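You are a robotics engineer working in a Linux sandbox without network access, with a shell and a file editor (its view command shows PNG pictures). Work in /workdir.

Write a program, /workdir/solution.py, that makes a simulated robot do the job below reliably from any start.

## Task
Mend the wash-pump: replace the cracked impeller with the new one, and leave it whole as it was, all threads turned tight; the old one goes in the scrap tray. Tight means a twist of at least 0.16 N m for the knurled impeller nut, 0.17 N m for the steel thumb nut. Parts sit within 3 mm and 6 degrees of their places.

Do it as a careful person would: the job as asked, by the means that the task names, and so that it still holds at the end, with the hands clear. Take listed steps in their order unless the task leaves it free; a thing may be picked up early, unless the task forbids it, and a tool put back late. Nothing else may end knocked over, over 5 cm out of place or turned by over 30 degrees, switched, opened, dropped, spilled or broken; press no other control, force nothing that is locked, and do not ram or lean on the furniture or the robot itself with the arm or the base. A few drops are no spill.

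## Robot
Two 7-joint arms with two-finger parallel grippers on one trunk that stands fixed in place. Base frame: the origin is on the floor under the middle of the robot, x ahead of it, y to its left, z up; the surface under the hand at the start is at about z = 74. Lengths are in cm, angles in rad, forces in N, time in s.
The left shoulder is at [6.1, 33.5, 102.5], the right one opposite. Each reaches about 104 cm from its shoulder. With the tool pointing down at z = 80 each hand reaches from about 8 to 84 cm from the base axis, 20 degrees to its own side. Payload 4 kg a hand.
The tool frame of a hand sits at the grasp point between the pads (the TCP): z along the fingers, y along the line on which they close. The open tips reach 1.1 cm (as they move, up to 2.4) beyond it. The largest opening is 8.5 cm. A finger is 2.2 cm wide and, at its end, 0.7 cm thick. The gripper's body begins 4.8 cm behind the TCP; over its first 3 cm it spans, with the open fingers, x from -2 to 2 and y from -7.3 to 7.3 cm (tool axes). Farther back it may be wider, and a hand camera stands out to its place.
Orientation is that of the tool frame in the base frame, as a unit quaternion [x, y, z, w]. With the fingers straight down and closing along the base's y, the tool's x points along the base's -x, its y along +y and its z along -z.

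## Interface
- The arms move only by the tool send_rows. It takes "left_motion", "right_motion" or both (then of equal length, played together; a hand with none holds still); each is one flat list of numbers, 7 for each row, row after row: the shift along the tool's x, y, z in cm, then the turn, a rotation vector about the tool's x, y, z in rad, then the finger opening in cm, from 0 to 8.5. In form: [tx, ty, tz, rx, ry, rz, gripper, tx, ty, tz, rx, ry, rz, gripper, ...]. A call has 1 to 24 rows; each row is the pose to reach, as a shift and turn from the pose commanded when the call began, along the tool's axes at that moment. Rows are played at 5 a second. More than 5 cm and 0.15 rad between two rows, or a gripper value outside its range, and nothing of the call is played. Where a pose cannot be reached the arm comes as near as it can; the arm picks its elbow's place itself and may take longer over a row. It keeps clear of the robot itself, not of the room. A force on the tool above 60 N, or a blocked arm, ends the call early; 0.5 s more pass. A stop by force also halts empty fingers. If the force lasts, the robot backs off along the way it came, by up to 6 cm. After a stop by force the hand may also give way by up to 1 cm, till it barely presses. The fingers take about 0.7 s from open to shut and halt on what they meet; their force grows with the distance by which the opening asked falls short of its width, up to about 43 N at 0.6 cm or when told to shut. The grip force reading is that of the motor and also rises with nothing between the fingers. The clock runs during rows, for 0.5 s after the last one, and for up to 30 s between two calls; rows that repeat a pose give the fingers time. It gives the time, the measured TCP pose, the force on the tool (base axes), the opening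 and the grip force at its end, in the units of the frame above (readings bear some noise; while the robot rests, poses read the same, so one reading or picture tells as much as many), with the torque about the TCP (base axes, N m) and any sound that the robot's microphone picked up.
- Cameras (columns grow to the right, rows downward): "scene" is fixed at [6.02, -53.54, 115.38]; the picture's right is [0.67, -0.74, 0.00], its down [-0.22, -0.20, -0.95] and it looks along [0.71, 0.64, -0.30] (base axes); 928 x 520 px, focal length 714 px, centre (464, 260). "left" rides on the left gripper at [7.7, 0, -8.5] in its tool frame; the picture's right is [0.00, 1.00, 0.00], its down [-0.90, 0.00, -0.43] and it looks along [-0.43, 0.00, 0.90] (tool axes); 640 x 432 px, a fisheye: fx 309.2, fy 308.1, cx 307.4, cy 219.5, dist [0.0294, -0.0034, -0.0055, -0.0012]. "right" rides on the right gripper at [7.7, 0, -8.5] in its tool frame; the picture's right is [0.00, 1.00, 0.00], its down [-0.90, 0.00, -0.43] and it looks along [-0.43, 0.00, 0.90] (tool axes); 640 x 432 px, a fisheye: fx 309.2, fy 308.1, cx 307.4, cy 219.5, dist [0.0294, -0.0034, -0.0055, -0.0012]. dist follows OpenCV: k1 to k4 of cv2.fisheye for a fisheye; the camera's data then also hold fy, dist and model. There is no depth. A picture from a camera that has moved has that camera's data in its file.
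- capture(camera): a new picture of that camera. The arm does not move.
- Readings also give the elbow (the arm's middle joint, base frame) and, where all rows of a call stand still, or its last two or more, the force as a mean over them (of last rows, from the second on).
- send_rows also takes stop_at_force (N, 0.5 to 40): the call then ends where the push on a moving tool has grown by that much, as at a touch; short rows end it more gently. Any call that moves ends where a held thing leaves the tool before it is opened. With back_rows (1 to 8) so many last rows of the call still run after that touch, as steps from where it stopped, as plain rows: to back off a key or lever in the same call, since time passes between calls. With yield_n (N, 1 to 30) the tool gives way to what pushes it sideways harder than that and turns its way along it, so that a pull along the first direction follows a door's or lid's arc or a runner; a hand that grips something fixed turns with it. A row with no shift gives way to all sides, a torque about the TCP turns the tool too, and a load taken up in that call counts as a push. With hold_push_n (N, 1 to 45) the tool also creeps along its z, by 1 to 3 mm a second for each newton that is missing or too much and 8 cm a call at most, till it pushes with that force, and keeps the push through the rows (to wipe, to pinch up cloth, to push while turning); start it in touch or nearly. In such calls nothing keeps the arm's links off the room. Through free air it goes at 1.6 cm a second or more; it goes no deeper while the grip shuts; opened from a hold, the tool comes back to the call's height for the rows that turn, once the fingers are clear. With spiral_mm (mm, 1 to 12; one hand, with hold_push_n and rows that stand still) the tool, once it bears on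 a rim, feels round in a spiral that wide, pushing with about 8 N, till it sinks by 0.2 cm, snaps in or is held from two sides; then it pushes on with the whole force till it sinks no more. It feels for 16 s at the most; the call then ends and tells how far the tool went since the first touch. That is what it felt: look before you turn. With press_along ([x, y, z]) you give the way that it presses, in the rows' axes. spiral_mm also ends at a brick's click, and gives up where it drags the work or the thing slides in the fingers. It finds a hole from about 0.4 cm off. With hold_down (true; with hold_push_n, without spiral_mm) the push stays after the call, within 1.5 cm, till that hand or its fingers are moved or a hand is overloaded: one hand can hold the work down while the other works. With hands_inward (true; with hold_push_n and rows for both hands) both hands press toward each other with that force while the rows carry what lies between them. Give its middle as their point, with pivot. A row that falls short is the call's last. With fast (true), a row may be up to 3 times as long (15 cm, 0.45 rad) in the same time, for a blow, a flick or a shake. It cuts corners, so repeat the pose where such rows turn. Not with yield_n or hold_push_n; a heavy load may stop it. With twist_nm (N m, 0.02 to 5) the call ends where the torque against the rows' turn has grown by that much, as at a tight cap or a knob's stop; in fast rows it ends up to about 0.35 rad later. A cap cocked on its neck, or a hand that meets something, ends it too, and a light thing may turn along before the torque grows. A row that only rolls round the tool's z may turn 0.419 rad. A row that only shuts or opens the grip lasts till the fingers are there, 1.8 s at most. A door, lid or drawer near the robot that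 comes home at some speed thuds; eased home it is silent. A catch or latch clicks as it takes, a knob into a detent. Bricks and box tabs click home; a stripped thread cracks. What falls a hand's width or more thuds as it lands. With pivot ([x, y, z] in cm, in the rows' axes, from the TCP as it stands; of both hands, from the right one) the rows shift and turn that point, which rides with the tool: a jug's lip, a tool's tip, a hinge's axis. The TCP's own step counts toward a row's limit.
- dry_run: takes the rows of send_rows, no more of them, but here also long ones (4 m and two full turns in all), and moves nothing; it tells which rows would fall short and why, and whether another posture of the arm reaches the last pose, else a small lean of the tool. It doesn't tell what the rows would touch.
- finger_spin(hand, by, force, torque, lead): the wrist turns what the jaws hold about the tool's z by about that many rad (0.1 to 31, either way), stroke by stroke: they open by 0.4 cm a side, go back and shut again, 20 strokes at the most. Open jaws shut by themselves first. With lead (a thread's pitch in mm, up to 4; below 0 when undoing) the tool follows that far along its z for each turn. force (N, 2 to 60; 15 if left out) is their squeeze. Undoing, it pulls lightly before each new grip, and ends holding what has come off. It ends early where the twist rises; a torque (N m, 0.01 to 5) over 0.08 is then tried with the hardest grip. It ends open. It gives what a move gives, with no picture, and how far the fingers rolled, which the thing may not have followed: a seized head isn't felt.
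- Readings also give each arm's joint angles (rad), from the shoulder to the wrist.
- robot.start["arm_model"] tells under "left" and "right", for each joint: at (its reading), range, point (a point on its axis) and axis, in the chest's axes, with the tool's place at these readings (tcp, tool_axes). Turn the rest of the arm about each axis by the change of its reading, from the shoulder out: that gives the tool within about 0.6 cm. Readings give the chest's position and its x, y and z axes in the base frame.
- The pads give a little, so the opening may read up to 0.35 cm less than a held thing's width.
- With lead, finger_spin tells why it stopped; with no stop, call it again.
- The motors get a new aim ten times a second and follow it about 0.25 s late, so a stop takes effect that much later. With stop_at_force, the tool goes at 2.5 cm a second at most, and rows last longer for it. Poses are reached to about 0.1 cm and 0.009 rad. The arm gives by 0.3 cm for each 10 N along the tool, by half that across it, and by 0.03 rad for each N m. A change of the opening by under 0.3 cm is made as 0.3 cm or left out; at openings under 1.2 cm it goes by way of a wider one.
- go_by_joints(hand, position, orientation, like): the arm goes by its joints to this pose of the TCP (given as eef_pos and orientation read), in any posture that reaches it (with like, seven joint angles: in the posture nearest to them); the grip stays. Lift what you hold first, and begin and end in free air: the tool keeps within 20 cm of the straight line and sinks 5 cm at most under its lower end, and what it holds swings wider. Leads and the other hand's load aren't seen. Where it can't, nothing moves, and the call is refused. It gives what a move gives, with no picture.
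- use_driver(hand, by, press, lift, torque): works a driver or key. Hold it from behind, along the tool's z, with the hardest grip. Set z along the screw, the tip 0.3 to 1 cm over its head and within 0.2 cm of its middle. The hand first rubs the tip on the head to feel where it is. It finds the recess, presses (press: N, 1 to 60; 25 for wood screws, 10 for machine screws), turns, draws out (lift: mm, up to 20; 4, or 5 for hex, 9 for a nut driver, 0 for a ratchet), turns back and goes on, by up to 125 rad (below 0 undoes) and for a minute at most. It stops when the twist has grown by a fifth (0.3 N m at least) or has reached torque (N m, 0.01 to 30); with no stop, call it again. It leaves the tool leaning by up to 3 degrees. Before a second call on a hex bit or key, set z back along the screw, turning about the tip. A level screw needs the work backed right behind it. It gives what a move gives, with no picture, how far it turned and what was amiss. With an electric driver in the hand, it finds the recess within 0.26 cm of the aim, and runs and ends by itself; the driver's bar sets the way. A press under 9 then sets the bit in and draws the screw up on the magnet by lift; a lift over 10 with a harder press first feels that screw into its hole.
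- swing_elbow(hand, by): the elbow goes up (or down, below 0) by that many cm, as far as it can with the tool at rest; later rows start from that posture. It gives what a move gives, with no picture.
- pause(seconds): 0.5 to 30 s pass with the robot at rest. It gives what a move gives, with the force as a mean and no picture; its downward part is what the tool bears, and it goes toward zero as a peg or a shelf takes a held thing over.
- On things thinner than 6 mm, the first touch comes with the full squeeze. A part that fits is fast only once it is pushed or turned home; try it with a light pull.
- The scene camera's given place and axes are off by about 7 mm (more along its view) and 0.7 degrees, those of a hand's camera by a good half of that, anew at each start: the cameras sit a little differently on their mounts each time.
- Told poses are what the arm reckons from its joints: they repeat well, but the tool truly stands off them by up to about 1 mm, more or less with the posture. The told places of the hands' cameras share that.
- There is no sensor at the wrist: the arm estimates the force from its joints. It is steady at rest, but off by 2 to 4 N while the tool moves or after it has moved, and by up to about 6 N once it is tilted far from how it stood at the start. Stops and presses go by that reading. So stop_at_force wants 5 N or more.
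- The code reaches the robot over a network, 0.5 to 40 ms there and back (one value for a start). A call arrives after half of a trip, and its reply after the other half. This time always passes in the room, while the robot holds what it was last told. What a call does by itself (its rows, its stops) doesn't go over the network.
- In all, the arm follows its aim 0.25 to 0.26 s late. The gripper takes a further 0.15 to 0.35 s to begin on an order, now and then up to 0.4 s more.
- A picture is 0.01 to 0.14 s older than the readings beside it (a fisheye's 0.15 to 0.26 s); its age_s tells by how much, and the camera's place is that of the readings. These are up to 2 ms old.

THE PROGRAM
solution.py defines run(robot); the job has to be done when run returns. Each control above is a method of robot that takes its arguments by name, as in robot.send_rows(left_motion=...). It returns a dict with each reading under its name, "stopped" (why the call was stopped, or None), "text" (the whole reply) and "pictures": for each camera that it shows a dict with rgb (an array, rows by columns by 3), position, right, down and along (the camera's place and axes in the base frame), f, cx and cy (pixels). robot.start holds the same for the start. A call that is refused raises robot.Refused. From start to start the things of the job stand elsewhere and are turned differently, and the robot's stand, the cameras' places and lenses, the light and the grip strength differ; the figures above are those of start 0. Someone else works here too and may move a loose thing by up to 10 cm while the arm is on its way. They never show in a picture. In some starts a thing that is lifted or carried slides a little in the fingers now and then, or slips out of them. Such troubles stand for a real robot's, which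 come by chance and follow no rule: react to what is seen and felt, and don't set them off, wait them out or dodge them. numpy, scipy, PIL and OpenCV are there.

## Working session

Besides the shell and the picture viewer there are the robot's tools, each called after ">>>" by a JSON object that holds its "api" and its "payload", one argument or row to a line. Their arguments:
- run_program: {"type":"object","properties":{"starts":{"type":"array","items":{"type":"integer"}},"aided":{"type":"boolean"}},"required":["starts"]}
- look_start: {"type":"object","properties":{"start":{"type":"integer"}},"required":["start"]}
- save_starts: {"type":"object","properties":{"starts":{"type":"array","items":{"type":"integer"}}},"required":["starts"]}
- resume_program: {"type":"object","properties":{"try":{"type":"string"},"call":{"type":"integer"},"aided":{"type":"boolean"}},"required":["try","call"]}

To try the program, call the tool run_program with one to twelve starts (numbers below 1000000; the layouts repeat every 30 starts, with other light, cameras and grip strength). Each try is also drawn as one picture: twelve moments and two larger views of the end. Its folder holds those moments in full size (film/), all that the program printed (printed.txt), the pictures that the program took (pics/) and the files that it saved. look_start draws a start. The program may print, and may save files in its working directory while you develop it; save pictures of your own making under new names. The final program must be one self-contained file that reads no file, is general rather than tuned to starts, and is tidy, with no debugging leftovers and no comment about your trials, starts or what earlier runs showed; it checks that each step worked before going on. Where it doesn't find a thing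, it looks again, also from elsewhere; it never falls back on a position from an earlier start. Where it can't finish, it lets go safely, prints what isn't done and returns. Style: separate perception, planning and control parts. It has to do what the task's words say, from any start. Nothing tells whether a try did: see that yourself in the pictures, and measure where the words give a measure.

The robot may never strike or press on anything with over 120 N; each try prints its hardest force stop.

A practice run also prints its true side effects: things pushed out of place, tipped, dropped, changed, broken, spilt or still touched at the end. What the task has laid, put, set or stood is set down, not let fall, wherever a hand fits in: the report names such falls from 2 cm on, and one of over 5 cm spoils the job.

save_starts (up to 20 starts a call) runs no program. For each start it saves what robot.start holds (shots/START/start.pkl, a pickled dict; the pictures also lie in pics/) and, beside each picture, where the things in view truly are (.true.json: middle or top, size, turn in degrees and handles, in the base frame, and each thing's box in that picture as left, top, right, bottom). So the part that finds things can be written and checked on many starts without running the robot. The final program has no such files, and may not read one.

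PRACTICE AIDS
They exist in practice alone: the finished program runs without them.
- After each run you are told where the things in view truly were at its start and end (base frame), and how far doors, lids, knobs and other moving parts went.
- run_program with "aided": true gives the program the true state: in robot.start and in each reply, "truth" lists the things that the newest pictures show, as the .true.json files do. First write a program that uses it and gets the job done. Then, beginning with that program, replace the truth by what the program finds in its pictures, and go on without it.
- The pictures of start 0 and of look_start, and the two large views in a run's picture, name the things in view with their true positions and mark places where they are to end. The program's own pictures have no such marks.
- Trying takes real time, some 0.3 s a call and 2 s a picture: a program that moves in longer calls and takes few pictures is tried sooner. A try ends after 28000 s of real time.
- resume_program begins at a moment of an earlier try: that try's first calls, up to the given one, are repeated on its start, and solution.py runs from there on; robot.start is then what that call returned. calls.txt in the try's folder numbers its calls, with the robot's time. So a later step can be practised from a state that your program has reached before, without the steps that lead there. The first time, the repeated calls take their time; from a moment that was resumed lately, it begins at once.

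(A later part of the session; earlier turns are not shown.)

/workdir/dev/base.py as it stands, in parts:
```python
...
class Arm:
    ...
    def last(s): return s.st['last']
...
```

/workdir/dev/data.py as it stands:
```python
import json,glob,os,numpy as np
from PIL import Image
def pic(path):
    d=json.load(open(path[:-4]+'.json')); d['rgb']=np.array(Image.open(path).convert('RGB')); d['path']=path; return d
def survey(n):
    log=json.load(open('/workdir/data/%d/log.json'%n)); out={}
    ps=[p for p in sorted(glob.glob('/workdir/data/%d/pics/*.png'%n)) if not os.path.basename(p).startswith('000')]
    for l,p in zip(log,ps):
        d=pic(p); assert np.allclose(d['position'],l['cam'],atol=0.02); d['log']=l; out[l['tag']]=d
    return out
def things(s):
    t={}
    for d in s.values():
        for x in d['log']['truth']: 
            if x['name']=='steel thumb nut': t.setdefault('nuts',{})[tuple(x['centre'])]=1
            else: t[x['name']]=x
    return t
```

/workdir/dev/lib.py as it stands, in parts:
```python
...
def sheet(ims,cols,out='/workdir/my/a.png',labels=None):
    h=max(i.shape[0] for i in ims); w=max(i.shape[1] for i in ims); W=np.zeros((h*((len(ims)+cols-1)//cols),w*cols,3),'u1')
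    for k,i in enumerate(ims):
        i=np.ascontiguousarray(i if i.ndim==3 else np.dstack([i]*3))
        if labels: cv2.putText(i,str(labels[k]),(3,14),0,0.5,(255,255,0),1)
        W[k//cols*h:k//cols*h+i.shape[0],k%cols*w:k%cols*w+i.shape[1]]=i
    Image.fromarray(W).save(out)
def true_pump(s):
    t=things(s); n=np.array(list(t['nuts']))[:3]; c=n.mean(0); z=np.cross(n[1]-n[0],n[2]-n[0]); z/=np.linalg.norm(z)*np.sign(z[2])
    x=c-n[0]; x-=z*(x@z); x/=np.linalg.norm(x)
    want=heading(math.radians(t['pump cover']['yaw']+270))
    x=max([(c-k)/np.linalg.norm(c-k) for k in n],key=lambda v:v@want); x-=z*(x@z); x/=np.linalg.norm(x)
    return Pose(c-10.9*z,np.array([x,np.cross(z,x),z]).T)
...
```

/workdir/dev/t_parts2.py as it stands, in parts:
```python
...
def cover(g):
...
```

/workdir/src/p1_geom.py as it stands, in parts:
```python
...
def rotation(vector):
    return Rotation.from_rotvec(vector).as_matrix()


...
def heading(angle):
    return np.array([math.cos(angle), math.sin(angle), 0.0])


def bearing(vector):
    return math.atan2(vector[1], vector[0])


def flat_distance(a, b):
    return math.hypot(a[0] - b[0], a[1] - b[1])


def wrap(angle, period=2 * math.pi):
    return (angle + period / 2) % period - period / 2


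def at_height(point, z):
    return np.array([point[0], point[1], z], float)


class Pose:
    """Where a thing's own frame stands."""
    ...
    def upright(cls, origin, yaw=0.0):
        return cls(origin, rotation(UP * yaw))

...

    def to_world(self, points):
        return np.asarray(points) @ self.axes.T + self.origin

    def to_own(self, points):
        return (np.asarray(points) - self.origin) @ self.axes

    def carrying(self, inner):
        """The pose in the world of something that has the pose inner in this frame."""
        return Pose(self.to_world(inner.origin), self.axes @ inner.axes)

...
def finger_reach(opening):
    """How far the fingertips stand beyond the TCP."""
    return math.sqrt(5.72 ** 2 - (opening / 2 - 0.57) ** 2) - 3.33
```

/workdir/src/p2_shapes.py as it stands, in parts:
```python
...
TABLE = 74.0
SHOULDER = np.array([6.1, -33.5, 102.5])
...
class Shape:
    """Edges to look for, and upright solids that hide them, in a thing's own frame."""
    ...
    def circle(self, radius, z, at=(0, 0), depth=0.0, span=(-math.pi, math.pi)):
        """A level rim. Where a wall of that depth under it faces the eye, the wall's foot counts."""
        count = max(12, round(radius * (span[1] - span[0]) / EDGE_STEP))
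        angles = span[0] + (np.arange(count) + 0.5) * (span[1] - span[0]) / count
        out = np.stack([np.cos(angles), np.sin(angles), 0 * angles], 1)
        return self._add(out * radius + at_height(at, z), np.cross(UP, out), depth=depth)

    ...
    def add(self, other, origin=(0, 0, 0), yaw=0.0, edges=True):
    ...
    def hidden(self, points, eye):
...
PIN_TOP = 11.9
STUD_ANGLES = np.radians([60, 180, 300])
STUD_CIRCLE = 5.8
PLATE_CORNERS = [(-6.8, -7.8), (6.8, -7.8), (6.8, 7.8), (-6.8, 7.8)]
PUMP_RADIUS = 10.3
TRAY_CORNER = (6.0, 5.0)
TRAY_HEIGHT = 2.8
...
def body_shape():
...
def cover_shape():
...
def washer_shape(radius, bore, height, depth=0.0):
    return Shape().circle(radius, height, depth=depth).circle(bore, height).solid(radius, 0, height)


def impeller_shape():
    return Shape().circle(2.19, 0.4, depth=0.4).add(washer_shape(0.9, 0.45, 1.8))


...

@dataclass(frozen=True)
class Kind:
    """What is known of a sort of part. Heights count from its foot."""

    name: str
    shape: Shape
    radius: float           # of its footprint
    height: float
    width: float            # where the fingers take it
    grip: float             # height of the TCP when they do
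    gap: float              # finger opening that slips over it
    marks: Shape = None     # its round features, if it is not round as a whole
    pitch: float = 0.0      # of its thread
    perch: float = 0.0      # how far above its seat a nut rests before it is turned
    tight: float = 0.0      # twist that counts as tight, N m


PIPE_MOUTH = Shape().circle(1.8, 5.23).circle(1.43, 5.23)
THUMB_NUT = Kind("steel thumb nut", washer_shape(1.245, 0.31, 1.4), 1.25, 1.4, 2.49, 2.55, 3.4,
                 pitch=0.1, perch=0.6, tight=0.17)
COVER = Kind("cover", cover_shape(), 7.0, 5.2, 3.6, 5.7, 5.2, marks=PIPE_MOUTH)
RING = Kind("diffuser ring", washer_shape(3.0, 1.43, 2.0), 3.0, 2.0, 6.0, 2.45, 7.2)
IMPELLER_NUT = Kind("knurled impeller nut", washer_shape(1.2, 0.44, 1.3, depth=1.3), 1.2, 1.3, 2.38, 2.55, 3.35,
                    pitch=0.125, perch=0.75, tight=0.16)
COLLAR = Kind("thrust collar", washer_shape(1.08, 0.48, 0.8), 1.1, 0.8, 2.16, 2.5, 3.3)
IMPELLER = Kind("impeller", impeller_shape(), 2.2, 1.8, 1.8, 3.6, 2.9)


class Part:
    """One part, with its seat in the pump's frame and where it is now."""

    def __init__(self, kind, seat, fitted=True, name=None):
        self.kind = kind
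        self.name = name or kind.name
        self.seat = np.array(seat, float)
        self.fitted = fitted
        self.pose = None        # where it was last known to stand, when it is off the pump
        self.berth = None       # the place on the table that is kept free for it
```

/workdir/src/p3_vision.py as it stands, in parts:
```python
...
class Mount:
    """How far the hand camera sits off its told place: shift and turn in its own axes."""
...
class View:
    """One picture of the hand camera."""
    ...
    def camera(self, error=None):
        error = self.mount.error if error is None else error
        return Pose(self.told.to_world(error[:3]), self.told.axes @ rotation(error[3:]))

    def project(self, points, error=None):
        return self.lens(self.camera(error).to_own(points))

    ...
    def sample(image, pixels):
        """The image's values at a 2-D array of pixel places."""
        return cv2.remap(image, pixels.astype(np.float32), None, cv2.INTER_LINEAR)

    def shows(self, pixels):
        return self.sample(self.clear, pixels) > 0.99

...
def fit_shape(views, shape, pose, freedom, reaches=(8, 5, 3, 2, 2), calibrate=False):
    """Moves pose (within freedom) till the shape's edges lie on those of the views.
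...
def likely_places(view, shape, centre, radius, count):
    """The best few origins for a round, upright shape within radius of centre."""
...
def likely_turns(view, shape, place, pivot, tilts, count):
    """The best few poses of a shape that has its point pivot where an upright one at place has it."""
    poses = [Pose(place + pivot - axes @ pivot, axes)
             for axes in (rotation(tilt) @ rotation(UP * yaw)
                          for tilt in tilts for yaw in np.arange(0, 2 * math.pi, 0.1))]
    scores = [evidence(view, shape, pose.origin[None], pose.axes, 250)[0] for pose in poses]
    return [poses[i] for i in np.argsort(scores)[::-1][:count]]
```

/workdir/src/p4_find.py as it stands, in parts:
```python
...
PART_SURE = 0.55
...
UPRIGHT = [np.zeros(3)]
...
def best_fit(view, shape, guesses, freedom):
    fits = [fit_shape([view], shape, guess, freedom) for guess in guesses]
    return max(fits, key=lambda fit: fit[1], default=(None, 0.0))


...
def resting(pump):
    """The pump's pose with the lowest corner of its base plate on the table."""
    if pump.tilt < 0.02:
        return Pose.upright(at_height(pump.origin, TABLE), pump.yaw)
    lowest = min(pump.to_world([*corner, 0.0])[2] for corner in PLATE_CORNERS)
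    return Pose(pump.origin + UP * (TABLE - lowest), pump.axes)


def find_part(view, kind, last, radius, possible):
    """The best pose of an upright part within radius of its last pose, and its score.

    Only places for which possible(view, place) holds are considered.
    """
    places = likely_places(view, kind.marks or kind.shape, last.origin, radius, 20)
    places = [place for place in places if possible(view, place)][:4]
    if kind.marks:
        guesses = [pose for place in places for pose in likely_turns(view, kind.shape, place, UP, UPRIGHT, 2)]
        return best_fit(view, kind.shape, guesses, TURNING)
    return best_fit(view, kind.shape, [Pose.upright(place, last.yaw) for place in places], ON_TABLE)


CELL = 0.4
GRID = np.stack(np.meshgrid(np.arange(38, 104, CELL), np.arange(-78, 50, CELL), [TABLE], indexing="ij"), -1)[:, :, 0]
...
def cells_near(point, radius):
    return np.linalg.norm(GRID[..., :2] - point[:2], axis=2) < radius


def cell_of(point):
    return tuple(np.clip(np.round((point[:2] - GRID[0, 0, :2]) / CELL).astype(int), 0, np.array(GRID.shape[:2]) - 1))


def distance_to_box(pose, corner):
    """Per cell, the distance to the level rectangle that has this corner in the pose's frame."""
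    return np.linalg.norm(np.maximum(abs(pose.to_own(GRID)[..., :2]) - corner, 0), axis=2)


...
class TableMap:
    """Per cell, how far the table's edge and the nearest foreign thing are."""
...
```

View /workdir/my/a.png

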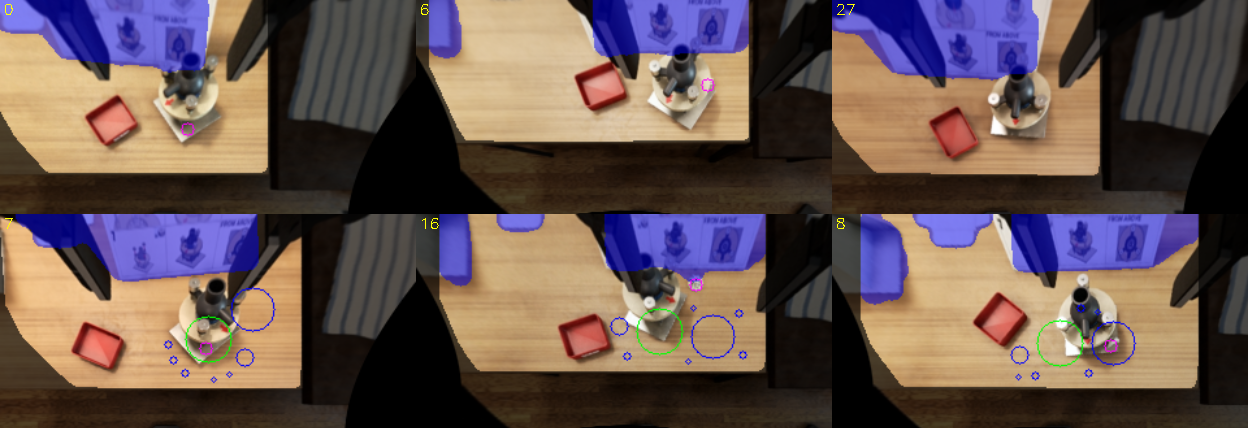

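```bash
cd /workdir; python3 - <<'E'
import re
def sub(path,a,b):
    s=open(path).read(); assert s.count(a)==1,(path,a,s.count(a)); open(path,'w').write(s.replace(a,b))
p='src/p2_shapes.py'
s=open(p).read()
i=s.index('@dataclass(frozen=True)')
s=s[:i]+'''@dataclass(frozen=True)
class Kind:
    """What is known of a sort of part. Heights count from its foot."""

    name: str
    shape: Shape
    radius: float                   # of its footprint
    height: float
    width: float                    # where the fingers take it
    grip: float                     # height of the TCP when they do
    gap: float                      # finger opening that slips over it
    squeeze: float = 0.62           # by how much the opening asked falls short of its width
    ways: int = 24                  # from how many sides the fingers fit round it on the pump
    marks: Shape = None             # its round features, if it is not round as a whole
    pitch: float = 0.0              # of its thread
    tight: float = 0.0              # twist that counts as tight, N m


THREAD_TURNS = 6.0
PIPE_MOUTH = Shape().circle(1.8, 5.23).circle(1.43, 5.23)
THUMB_NUT = Kind("steel thumb nut", washer_shape(1.245, 0.31, 1.4), 1.25, 1.4, 2.49, 2.55, 3.4,
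                 pitch=0.1, tight=0.17)
COVER = Kind("cover", cover_shape(), 7.0, 5.2, 3.6, 5.7, 5.2, squeeze=1.1, marks=PIPE_MOUTH)
RING = Kind("diffuser ring", washer_shape(3.0, 1.43, 2.0), 3.0, 2.0, 6.0, 2.45, 7.2, ways=6)
IMPELLER_NUT = Kind("knurled impeller nut", washer_shape(1.2, 0.44, 1.3, depth=1.3), 1.2, 1.3, 2.38, 2.55, 3.35,
                    pitch=0.125, tight=0.16)
COLLAR = Kind("thrust collar", washer_shape(1.08, 0.48, 0.8), 1.1, 0.8, 2.16, 2.5, 3.3)
IMPELLER = Kind("impeller", impeller_shape(), 2.2, 1.8, 1.8, 3.6, 2.9, squeeze=1.0)


class Part:
    """One part, with its seat in the pump's frame and where it is now."""

    def __init__(self, kind, seat, fitted=True, name=None):
        self.kind = kind
        self.name = name or kind.name
        self.seat = np.array(seat, float)
        self.fitted = fitted
        self.turns = 0.0            # how far a nut is undone
        self.pose = None            # where it was last known to stand, when it is off the pump
        self.berth = None           # the place on the table that is kept free for it

    @property
    def place(self):
        """Where its foot is in the pump's frame while it is on the pump."""
        return self.seat + UP * self.kind.pitch * np.clip(self.turns, 0.0, THREAD_TURNS)
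'''
open(p,'w').write(s)
E
cat > src/p5_plan.py <<'E'


# ----------------------------------------------------------------------------
# Planning: reach, clearance, and where things are put down
# ----------------------------------------------------------------------------

WRIST_BACK = 31.0           # from the TCP to the wrist
ARM_LENGTH = 72.5           # from the shoulder to the wrist, not quite stretched
PUMP_REACH = 62.5           # the pump's shaft stands no farther from the shoulder while it is worked on
PART_REACH = 69.5
ROLL_RANGE = 2.7            # to either side of the middle yaw
FINGERTIP = 2.33
HAND_RADIUS = 11.5
HOVER = 4.6                 # the hand looks at a part from this far above its grasp point
WIDE_OPEN = 8.5


class Stance:
    """The tool's orientation: straight down, rolled to yaw, then leant by a level rotation vector."""

    def __init__(self, yaw, lean=(0.0, 0.0, 0.0)):
        self.yaw = yaw
        self.lean = np.array(lean, float)

    @property
    def axes(self):
        return rotation(self.lean) @ rotation(UP * self.yaw) @ np.diag([-1.0, 1.0, -1.0])

    @property
    def slant(self):
        return float(np.linalg.norm(self.lean))

    def turned(self, angle):
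        return Stance(self.yaw + angle, rotation(UP * angle) @ self.lean)

    def toward(self, other, share):
        return Stance(self.yaw + (other.yaw - self.yaw) * share, self.lean + (other.lean - self.lean) * share)

    def reaches(self, point):
        return np.linalg.norm(point - WRIST_BACK * self.axes[:, 2] - SHOULDER) <= ARM_LENGTH

    def reaching(self, point):
        """This stance, leant outward as far as it takes to reach the point."""
        stance = self
        for slant in np.arange(0.0, 1.2, 0.02):
            if stance.reaches(point):
                break
            stance = Stance(self.yaw, np.cross(outward(point), UP) * slant)
        return stance


def outward(point):
    return heading(bearing(point - SHOULDER))


def middle_yaw(point):
    """The tool's yaw at this point when the wrist's roll joint is in the middle of its range."""
    return bearing(point - SHOULDER) - 2.95


def usable_yaw(yaw, point):
    return middle_yaw(point) + wrap(yaw - middle_yaw(point))


def stroke_start(point, way):
    """The stance from which the wrist turns a nut farthest; way is 1 to tighten, -1 to undo."""
    return Stance(middle_yaw(point) + way * ROLL_RANGE)


def drawn_in(point, good):
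    """The point, moved level toward the shoulder till good(point) holds."""
    places = (point - outward(point) * distance for distance in np.arange(0.0, 30.0, 0.5))
    return next(filter(good, places), point)


def hand_spheres(opening):
    """The hand as points (tool frame) with the radius that each keeps clear above itself."""
    half = [(0.0, opening / 2 + 0.4, finger_reach(opening), 1.2), (0.0, opening / 2 + 1.6, -1.5, 1.6),
            (0.0, 5.2, -4.0, 2.2)]
    return np.array(half + [(x, -y, z, r) for x, y, z, r in half] + [(0, 0, -4.8, 4.2), (7.7, 0, -6.0, 3.5)])


def clearance(tcp, stance, opening, obstacles):
    """The least level gap between the hand and the obstacles (x, y, radius, top) that rise to it."""
    spheres = hand_spheres(opening)
    places = Pose(tcp, stance.axes).to_world(spheres[:, :3])
    gaps = np.linalg.norm(places[:, None, :2] - obstacles[:, :2], axis=2) - spheres[:, 3:] - obstacles[:, 2]
    lowest = places[:, 2:] - spheres[:, 3:] * math.sin(stance.slant)
    return np.where(lowest < obstacles[:, 3] + 0.4, gaps, 99.0).min()


def grasp_point(part_pose, kind, stance):
    """Where the TCP goes to take the part."""
    tips = kind.grip - FINGERTIP + 1.1 * math.sin(stance.slant)
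    return part_pose.to_world(UP * tips) - FINGERTIP * stance.axes[:, 2]


class Bench:
    """What stands where."""

    def __init__(self):
        self.thumb_nuts = [Part(THUMB_NUT, STUD_CIRCLE * heading(angle) + UP * 10.2, name=f"thumb nut {number}")
                           for number, angle in enumerate(STUD_ANGLES, 1)]
        self.cover = Part(COVER, UP * 9.6)
        self.ring = Part(RING, UP * 7.6)
        self.impeller_nut = Part(IMPELLER_NUT, UP * 10.5)
        self.collar = Part(COLLAR, UP * 9.7)
        self.old_impeller = Part(IMPELLER, UP * 7.9, name="cracked impeller")
        self.new_impeller = Part(IMPELLER, UP * 7.9, fitted=False, name="new impeller")
        self.kept = [*self.thumb_nuts, self.cover, self.ring, self.impeller_nut, self.collar]
        self.parts = [*self.kept, self.old_impeller, self.new_impeller]
        self.pump = None
        self.tray = None
        self.table = None

    @property
    def closed(self):
        return self.cover.fitted and all(nut.fitted and nut.turns <= 0 for nut in self.thumb_nuts)

    def pump_shape(self):
        """The pump as it is now. Parts that have play on it only hide things."""
        shape = body_shape()
        for part in self.parts:
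            if part.fitted:
                firm = (part.kind.pitch > 0 and part.turns <= 0) or (part is self.cover and self.closed)
                shape.add(part.kind.shape, part.place, edges=firm)
        return shape

    def seat_of(self, part):
        return self.pump.carrying(Pose.upright(part.place))

    def loose(self, but=None):
        return [part for part in self.parts if part.pose is not None and part is not but]

    def obstacles(self, but=None, pump=True, clutter=True):
        """Upright cylinders (x, y, radius, top) round all that stands on the table."""
        things = []
        for part in self.loose(but):
            x, y, z = part.pose.origin
            things += [(x, y, part.kind.radius, z + min(part.kind.height, 2.1)),
                       (x, y, min(part.kind.radius, 3.0), z + part.kind.height)]
        if self.tray is not None:
            things += [(*self.tray.to_world([x, y, 0])[:2], 3.3, TABLE + TRAY_HEIGHT)
                       for x in (-3.4, 0, 3.4) for y in (-2.4, 2.4)]
        if pump and self.pump is not None:
            drums = [(0.83 * x, 0.85 * y, 1.7, 0.8) for x, y in PLATE_CORNERS]
            drums += [(0, 0, 8.2, 0.8), (0, 0, 7.2, PIN_TOP), (0, 0, 3.0, 14.8 if self.cover.fitted else 0)]
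            for x, y, radius, top in drums:
                place = self.pump.to_world([x, y, top])
                things.append((place[0], place[1], radius, place[2]))
        if clutter and self.table is not None:
            things += [(x, y, 1.0, TABLE + 27) for x, y, _ in self.table.clutter]
        return np.array(things + [(0, 0, 0, TABLE)])

    def highest_along(self, start, end, radius, pump=True):
        """The top of the tallest thing that comes within radius of the way."""
        things = self.obstacles(pump=pump, clutter=False)
        way = np.linspace(start[:2], end[:2], 30)
        gaps = np.linalg.norm(way[:, None] - things[:, :2], axis=2).min(0) - things[:, 2]
        return max([TABLE, *things[gaps < radius, 3]])

    def room_to_turn(self, point):
        return self.table is None or point[2] > TABLE + 27 or self.table.to_clutter[cell_of(point)] > HAND_RADIUS

    def could_stand(self, part, view, place):
        """Whether the view could show the part on the table at this place."""
        if self.table.to_edge[cell_of(place)] == 0 or self.table.to_clutter[cell_of(place)] == 0:
            return False
        if any(flat_distance(place, other.pose.origin) < min(other.kind.radius, 3.3) + 0.5
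               for other in self.loose(part)):
            return False
        top = self.pump.to_own(place + UP * part.kind.height)
        return not self.pump_shape().hidden(top[None], self.pump.to_own(view.camera().origin))[0]

    def choose_stance(self, part, pose, near):
        """How to take the part at pose or put it there: with room round the hand, at a yaw close to near."""
        kind = part.kind
        things = self.obstacles(but=part, pump=not part.fitted)
        radial = bearing(pose.origin - SHOULDER)

        def merit(stance):
            room = clearance(grasp_point(pose, kind, stance), stance, kind.gap, things)
            on_pump = stance.yaw + self.pump.yaw - pose.yaw
            strain = max(abs(stance.yaw - middle_yaw(pose.origin)),
                         abs(wrap(on_pump - middle_yaw(self.pump.origin)))) - 2.5
            askew = stance.slant * abs(math.sin(stance.yaw - radial))
            return min(room, 1.5) - 5 * max(strain, 0) - 30 * askew - 0.1 * abs(stance.yaw - near)

        yaws = [usable_yaw(pose.yaw + 2 * math.pi * way / kind.ways, pose.origin) for way in range(kind.ways)]
        return max((Stance(yaw).reaching(pose.to_world(UP * (kind.grip + HOVER))) for yaw in yaws), key=merit)

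    def pump_stance(self, highest):
        """How to take the pump by its inlet pipe: the fingers close across the pump's tilt or the tool's lean."""
        point = self.pump.origin
        across = bearing(self.pump.axes[:, 2] if self.pump.tilt > 0 and Stance(0).reaches(highest) else outward(point))
        yaws = [usable_yaw(across + turn, point) for turn in (0, math.pi)]
        things = self.obstacles(pump=False)

        def merit(yaw):
            room = clearance(self.pump.to_world(UP * 15.3), Stance(yaw), COVER.gap, things)
            return min(room, 1.0) - 5 * max(abs(yaw - middle_yaw(point)) - 2.6, 0)

        return Stance(max(yaws, key=merit)).reaching(highest)

    def choose_berth(self, part, pump, berths, keep_off=()):
        """The free place nearest to the pump where the hand can put the part down and take it again."""
        radius = part.kind.radius
        from_pump = np.linalg.norm(GRID - pump.origin, axis=2)
        fits = (self.table.to_edge > min(radius + 2.0, 7.0)) & (self.table.to_clutter > max(radius + 2.0, 7.0))
        fits &= cells_near(SHOULDER, PART_REACH) & (from_pump > max(12.5, radius + 8.5))
        fits &= distance_to_box(pump, PLATE_CORNERS[2]) > radius + 1.5
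        fits &= distance_to_box(self.tray, TRAY_CORNER) > max(radius + 1.5, 4.0)
        for other in self.parts:
            place = berths.get(other) if other.pose is None else other.pose.origin
            if other is not part and place is not None:
                fits &= ~cells_near(place, radius + other.kind.radius + 2.5)
        for place, distance in keep_off:
            fits &= ~cells_near(place, distance)
        if not fits.any():
            return None
        cost = from_pump - np.minimum(self.table.to_edge, radius + 4.0)
        return GRID[fits][np.argmin(cost[fits])]

    def lay_out(self, pump):
        """A berth for each part that comes off, or None if they do not all find one."""
        berths = {}
        for part in sorted(self.kept, key=lambda part: -part.kind.radius):
            berths[part] = self.choose_berth(part, pump, berths)
            if berths[part] is None:
                return None
        return berths

    def pump_places(self, reach, slack):
        """The cells within reach where the pump can stand."""
        fits = cells_near(SHOULDER, reach) & (self.table.to_edge > 8.0 - slack)
        fits &= self.table.to_clutter > 14.0 - slack
        fits &= distance_to_box(self.tray, TRAY_CORNER) > PUMP_RADIUS + 1.0 - slack
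        if self.new_impeller.pose is not None:
            fits &= ~cells_near(self.new_impeller.pose.origin, 14.0 - slack)
        elif self.pump.tilt > 0:
            raised_side = self.pump.origin - 5.5 * heading(bearing(self.pump.axes[:, 2]))
            fits &= ~cells_near(raised_side, 15.0 - slack)
        return fits

    def nearest_first(self, cells):
        return sorted(GRID[::3, ::3][cells[::3, ::3]], key=lambda place: flat_distance(place, self.pump.origin))

    def pump_stands_well(self):
        return (self.pump.tilt == 0 and self.pump_places(PUMP_REACH + 1.2, 1.2)[cell_of(self.pump.origin)]
                and self.lay_out(self.pump) is not None)

    def choose_work_place(self):
        """The nearest place for the pump that leaves room for all its parts, if possible with some to spare."""
        places = self.nearest_first(self.pump_places(PUMP_REACH, 0.0))
        for spare in (1.5, 0.0):
            for place in places:
                if all(self.lay_out(Pose.upright(place + [0, shift, 0], self.pump.yaw)) for shift in {-spare, 0, spare}):
                    return place
        return None

    def choose_side_place(self):
        """Any place for the pump that frees what it stands on."""
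        for slack in (0.0, 1.0, 2.0, 3.0):
            places = self.nearest_first(self.pump_places(PART_REACH, slack))
            if places:
                return places[0]
        return None

    def choose_spare_berth(self):
        """A place for the new impeller from where it leaves the pump a work place."""
        spare, pose = self.new_impeller, self.new_impeller.pose
        spare.pose = None
        place, berth = self.choose_work_place(), None
        if place is not None:
            pump = Pose.upright(place, self.pump.yaw)
            berth = self.choose_berth(spare, pump, self.lay_out(pump), [(place, 15.0), (self.pump.origin, 13.0)])
        spare.pose = pose
        return berth
E
cat >> src/p4_find.py <<'E'
E
python3 - <<'E'
p='/workdir/src/p4_find.py'
s=open(p).read()
a=s.index('def find_part('); b=s.index('CELL = 0.4')
s=s[:a]+'''def part_freedom(kind):
    return TURNING if kind.marks else ON_TABLE


def spot_part(view, kind, last, radius, possible):
    """The best pose of an upright part within radius of its last pose, and its score."""
    places = likely_places(view, kind.marks or kind.shape, last.origin, radius, 20)
    places = [place for place in places if possible(view, place)][:4]
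    if kind.marks:
        guesses = [pose for place in places for pose in likely_turns(view, kind.shape, place, UP, UPRIGHT, 2)]
    else:
        guesses = [Pose.upright(place, last.yaw) for place in places]
    return best_fit(view, kind.shape, guesses, part_freedom(kind))


def find_part(views, kind, last, radius, possible):
    """The pose of an upright part that at least two views agree on, else None.

    A view counts for a place only if possible(view, place) holds.
    """
    fits = [(None, PART_SURE)]
    for view in views:
        pose, score = spot_part(view, kind, last, radius, possible)
        if score > PART_SURE:
            witnesses = [other for other in views if possible(other, pose.origin)
                         and other.shows(other.project(pose.origin[None, None]))[0, 0]]
            if len(witnesses) > 1:
                fits.append(fit_shape(witnesses, kind.shape, pose, part_freedom(kind)))
    return max(fits, key=lambda fit: fit[1])[0]


'''+s[b:]
open(p,'w').write(s)
E
cat > dev/t_plan.py <<'E'
exec(open('/workdir/dev/lib.py').read())
ims=[]
L=[int(a) for a in sys.argv[1:]] or range(30)
HID={3:None}
for n in L:
    s=survey(n); m=Mount(); t0=time.time(); b=Bench(); b.pump=resting(true_pump(s)); T=things(s)
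    vs=[View(s[t],8.5,m) for t in ('s1','s2','c0','c1','c2','c3')]
    fit_shape(vs[2:],b.pump_shape(),b.pump,FREE*[1,1,0,1,1,1],(12,8,6,4,3,2,2),True)
    b.tray=[t for t in map(find_tray,vs) if t is not None][0]
    b.table=TableMap(vs,b.pump.origin,[(b.pump.origin,13),(b.tray.origin,10)])
    true=at_height(T['new impeller']['centre'],74) if 'new impeller' in T else b.pump.origin*[1,1,0]+[0,0,74]-4*heading(bearing(b.pump.axes[:,2]))
    out=[n]; marks=[]
    if b.pump.tilt==0:
        b.new_impeller.pose=find_part(vs,IMPELLER,Pose.upright(at_height(b.pump.origin+[0,-12,0],74)),26,lambda v,p:b.could_stand(b.new_impeller,v,p))
        out.append('imp none' if b.new_impeller.pose is None else 'imp %.2f'%flat_distance(true,b.new_impeller.pose.origin))
    for k in range(5):
        if b.pump.tilt==0 and b.new_impeller.pose is None: b.new_impeller.pose=Pose.upright(true)
        if b.pump_stands_well(): out.append('ok'); break
        pl=b.choose_work_place(); tag='work'
        if pl is None and b.pump.tilt>0: pl=b.choose_side_place(); tag='side'
        elif pl is None:
            q=b.choose_spare_berth(); out.append('spare %s'%(None if q is None else q[:2].round(0)))
            if q is None: break
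            b.new_impeller.pose=Pose.upright(q); marks.append((q,2.2,(255,255,255))); continue
        if pl is None: out.append('NONE'); break
        out.append('%s %s %.0f imp%.1f'%(tag,pl[:2].round(0),flat_distance(pl,b.pump.origin),distance_to_box(Pose.upright(pl,b.pump.yaw),PLATE_CORNERS[2])[cell_of(true)]-2.2)); b.pump=Pose.upright(pl,b.pump.yaw); marks.append((pl,7.2,(0,255,0)))
    print(*out,'%.1f'%(time.time()-t0),flush=True)
    v=vs[1 if b.pump.origin[1]>-17 else 0]; im=(v.sample(v.rgb,v.project(GRID))*255).astype('u1')
    im[b.table.to_edge==0]//=3; im[b.table.to_clutter==0]=im[b.table.to_clutter==0]//2+np.uint8([0,0,120])
    c=lambda p,r,col:cv2.circle(im,(int((p[1]+78)/CELL),int((p[0]-38)/CELL)),int(r/CELL),col,1)
    for x in marks: c(*x)
    for p,q in (b.lay_out(b.pump) or {}).items(): c(q,p.kind.radius,(0,0,255))
    c(true,2.2,(255,0,255))
    ims.append(im[::-1,::-1])
sheet(ims,4,labels=L)
E
python3 dev/t_plan.py
```

```text
0 side [ 72. -24.] 17 imp8.6 work [ 67. -24.] 5 imp6.0 ok 0.9
1 work [ 66. -26.] 12 imp-2.2 work [ 64. -12.] 14 imp7.8 work [ 64. -26.] 14 imp-2.2 work [ 64. -12.] 14 imp7.8 work [ 64. -26.] 14 imp-2.2 1.5
2 work [ 68. -37.] 15 imp-2.2 work [ 67. -23.] 14 imp5.9 work [ 67. -37.] 14 imp-2.2 work [ 67. -23.] 14 imp5.9 work [ 67. -37.] 14 imp-2.2 1.5
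3 work [ 58. -18.] 10 imp3.4 ok 0.7
4 imp 0.17 work [ 67. -19.] 4 imp11.5 ok 1.6
5 work [ 67. -42.] 14 imp-2.2 work [ 67. -28.] 14 imp3.8 work [ 67. -42.] 14 imp-2.2 work [ 67. -28.] 14 imp3.8 work [ 67. -42.] 14 imp-2.2 1.5
6 side [ 68. -25.] 9 imp6.9 spare None 0.5
7 work [60. -1.] 14 imp1.3 work [ 60. -28.] 26 imp2.8 ok 1.0
8 work [ 64. -20.] 10 imp5.1 ok 0.7
9 imp 0.07 work [ 64. -24.] 4 imp4.4 ok 1.5
10 work [ 66. -23.] 14 imp4.3 work [ 68. -36.] 13 imp-1.5 work [ 67. -22.] 14 imp6.0 work [ 67. -36.] 14 imp-2.2 work [ 67. -22.] 14 imp6.0 1.4
11 imp 0.13 work [60. -1.] 5 imp14.1 ok 1.6
12 imp 0.23 work [ 68. -29.] 6 imp1.6 ok 1.5
13 imp 0.14 work [ 68. -37.] 26 imp4.5 ok 1.7
14 imp 0.12 work [63. -8.] 4 imp3.0 ok 1.6
15 imp 0.17 work [ 66. -14.] 2 imp15.7 ok 1.6
16 imp 0.01 work [ 68. -25.] 7 imp7.5 ok 1.5
17 imp 0.21 work [63. -8.] 2 imp19.6 ok 1.6
18 work [ 62. -20.] 10 imp3.8 ok 0.7
19 work [ 66. -17.] 13 imp3.0 ok 0.7
20 work [ 68. -30.] 13 imp4.1 work [ 66. -24.] 6 imp10.5 ok 1.6
21 work [ 66. -17.] 13 imp-1.2 work [ 66. -31.] 14 imp-2.2 work [ 66. -17.] 14 imp-1.2 work [ 66. -31.] 14 imp-2.2 work [ 66. -17.] 14 imp-1.2 1.5
22 work [ 66. -14.] 10 imp7.8 ok 0.8
23 imp 0.13 work [63. -8.] 7 imp13.1 ok 1.7
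24 imp 0.21 ok 1.4
25 imp 0.13 work [63. -8.] 7 imp17.7 ok 1.6
26 imp 0.12 work [ 67. -22.] 5 imp4.2 ok 1.6
27 side [ 57. -23.] 19 imp2.9 ok 0.5
28 imp 0.05 work [ 64. -12.] 7 imp6.4 ok 1.5
29 work [60. -7.] 10 imp4.6 ok 0.7
```

```bash
cd /workdir; python3 - <<'E'
exec(open('/workdir/dev/lib.py').read())
print([ (n,resting(true_pump(survey(n))).tilt) for n in (1,2,4,5)])
def sub(path,a,b,n=1):
    s=open(path).read(); assert s.count(a)==n,(path,a,s.count(a)); open(path,'w').write(s.replace(a,b))
sub('src/p1_geom.py','''    def to_world(self, points):''','''    @property
    def level(self):
        return self.tilt < 0.02

    def to_world(self, points):''')
sub('src/p4_find.py','if pump.tilt < 0.02:','if pump.level:')
sub('src/p5_plan.py','''        across = bearing(self.pump.axes[:, 2] if self.pump.tilt > 0 and Stance(0).reaches(highest) else outward(point))
''','''        leaning = self.pump.level or not Stance(0.0).reaches(highest)
        across = bearing(outward(point) if leaning else self.pump.axes[:, 2])
''')
sub('src/p5_plan.py','elif self.pump.tilt > 0:','elif not self.pump.level:')
sub('src/p5_plan.py','self.pump.tilt == 0 and','self.pump.level and')
s=open('dev/t_plan.py').read().replace('b.pump.tilt==0','b.pump.level').replace('b.pump.tilt>0','not b.pump.level'); open('dev/t_plan.py','w').write(s)
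E
python3 dev/t_plan.py 0 1 2 5 6 7 10 13 20 21 27 9
```

```text
[(1, 2.1073424255447017e-08), (2, 1.4901161193847656e-08), (4, 0.0), (5, 1.4901161193847656e-08)]
0 side [ 72. -24.] 17 imp8.6 work [ 67. -24.] 5 imp6.0 ok 0.9
1 imp 0.11 ok 1.4
2 imp 0.08 work [ 67. -22.] 2 imp7.1 ok 1.6
5 imp 0.04 ok 1.3
6 side [ 68. -25.] 9 imp6.9 spare None 0.5
7 work [60. -1.] 14 imp1.3 work [ 60. -28.] 26 imp2.8 ok 1.0
10 imp 0.18 work [63. -8.] 2 imp15.4 ok 1.6
13 imp 0.14 work [ 68. -37.] 26 imp4.5 ok 1.7
20 work [ 68. -30.] 13 imp4.1 work [ 66. -24.] 6 imp10.5 ok 1.6
21 imp 0.14 work [61. -4.] 3 imp12.2 ok 1.7
27 side [ 57. -23.] 19 imp2.9 ok 0.6
9 imp 0.07 work [ 64. -24.] 4 imp4.4 ok 1.6
```

View /workdir/my/a.png

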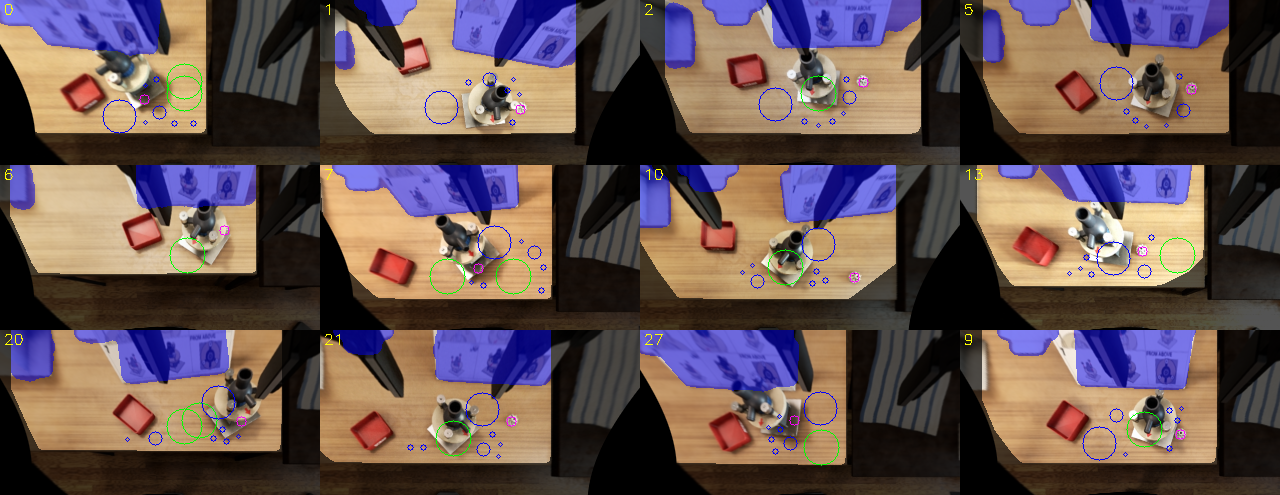

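```bash
cd /workdir; cat > dev/ed.py <<'E'
def sub(path,a,b,n=1):
    path='/workdir/src/'+path if '/' not in path else path
    s=open(path).read(); assert s.count(a)==n,(path,a,s.count(a)); open(path,'w').write(s.replace(a,b))
def between(path,start,end,new):
    path='/workdir/src/'+path if '/' not in path else path
    s=open(path).read(); i=s.index(start); j=len(s) if end is None else s.index(end,i); open(path,'w').write(s[:i]+new+s[j:])
E
python3 - <<'E'
exec(open('/workdir/dev/ed.py').read())
p='p5_plan.py'
sub(p,'PART_REACH = 69.5','PART_REACH = 70.5')
sub(p,'min(radius + 2.0, 7.0)','min(radius + 2.0, 6.0)')
sub(p,'''            fits &= ~cells_near(self.new_impeller.pose.origin, 14.0 - slack)
''','''            around = Pose.upright(self.new_impeller.pose.origin, self.pump.yaw)
            fits &= ~cells_near(around.origin, 13.2 - slack) & (distance_to_box(around, PLATE_CORNERS[2]) > 4.5 - slack)
''')
between(p,'    def choose_work_place','    def choose_side_place','''    def choose_work_place(self):
        """The nearest place for the pump that leaves room for all its parts, if possible with some to spare."""
        for slack, shifts in ((0.0, (0.0, -1.5, 1.5)), (0.8, (0.0, -1.0, 1.0)), (0.8, (0.0,))):
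            for place in self.nearest_first(self.pump_places(PUMP_REACH + slack / 2, slack)):
                if all(self.lay_out(Pose.upright(place + [0, shift, 0], self.pump.yaw)) for shift in shifts):
                    return place
        return None

''')
sub(p,'sorted(GRID[::3, ::3][cells[::3, ::3]]','sorted(GRID[::2, ::3][cells[::2, ::3]]')
sub(p,'self.pump_places(PUMP_REACH + 1.2, 1.2)','self.pump_places(PUMP_REACH + 1.2, 1.5)')
E
python3 dev/t_plan.py | cut -c1-110
```

```text
0 work [ 68. -25.] 18 imp7.8 ok 0.9
1 imp 0.11 ok 1.5
2 imp 0.08 work [ 68. -23.] 2 imp5.9 ok 1.8
3 work [ 60. -16.] 10 imp2.9 ok 0.7
4 imp 0.17 work [ 67. -19.] 4 imp11.5 ok 1.8
5 imp 0.04 ok 1.6
6 work [ 68. -25.] 9 imp7.3 spare [64.  6.] ok 2.2
7 work [60. -1.] 14 imp1.3 ok 0.8
8 work [ 64. -20.] 10 imp5.1 ok 0.8
9 imp 0.07 work [ 65. -25.] 3 imp3.5 ok 1.7
10 imp 0.18 work [ 64. -10.] 2 imp14.4 ok 1.8
11 imp 0.13 work [60. -1.] 5 imp14.1 ok 1.8
12 imp 0.23 work [ 68. -28.] 8 imp2.3 ok 1.7
13 imp 0.14 work [ 64. -10.] 7 imp2.3 ok 1.8
14 imp 0.12 work [63. -8.] 4 imp3.2 ok 1.8
15 imp 0.17 work [ 65. -14.] 2 imp15.5 ok 1.7
16 imp 0.01 work [ 68. -24.] 7 imp8.4 ok 1.7
17 imp 0.21 work [ 64. -10.] 2 imp18.6 ok 1.7
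18 work [ 60. -22.] 10 imp3.5 ok 0.8
19 work [ 66. -17.] 12 imp2.8 ok 0.8
20 work [ 68. -31.] 12 imp2.9 ok 0.7
21 imp 0.14 work [61. -5.] 3 imp11.0 ok 1.7
22 work [ 64. -13.] 11 imp8.2 ok 0.8
23 imp 0.13 work [62. -6.] 7 imp15.7 ok 1.7
24 imp 0.21 ok 1.4
25 imp 0.13 work [ 64. -10.] 6 imp16.6 ok 1.8
26 imp 0.12 work [ 68. -23.] 4 imp2.8 ok 1.8
27 work [ 58. -24.] 19 imp3.7 ok 0.8
28 imp 0.05 work [ 64. -10.] 5 imp9.0 ok 1.8
29 work [60. -7.] 10 imp4.6 ok 0.8
```

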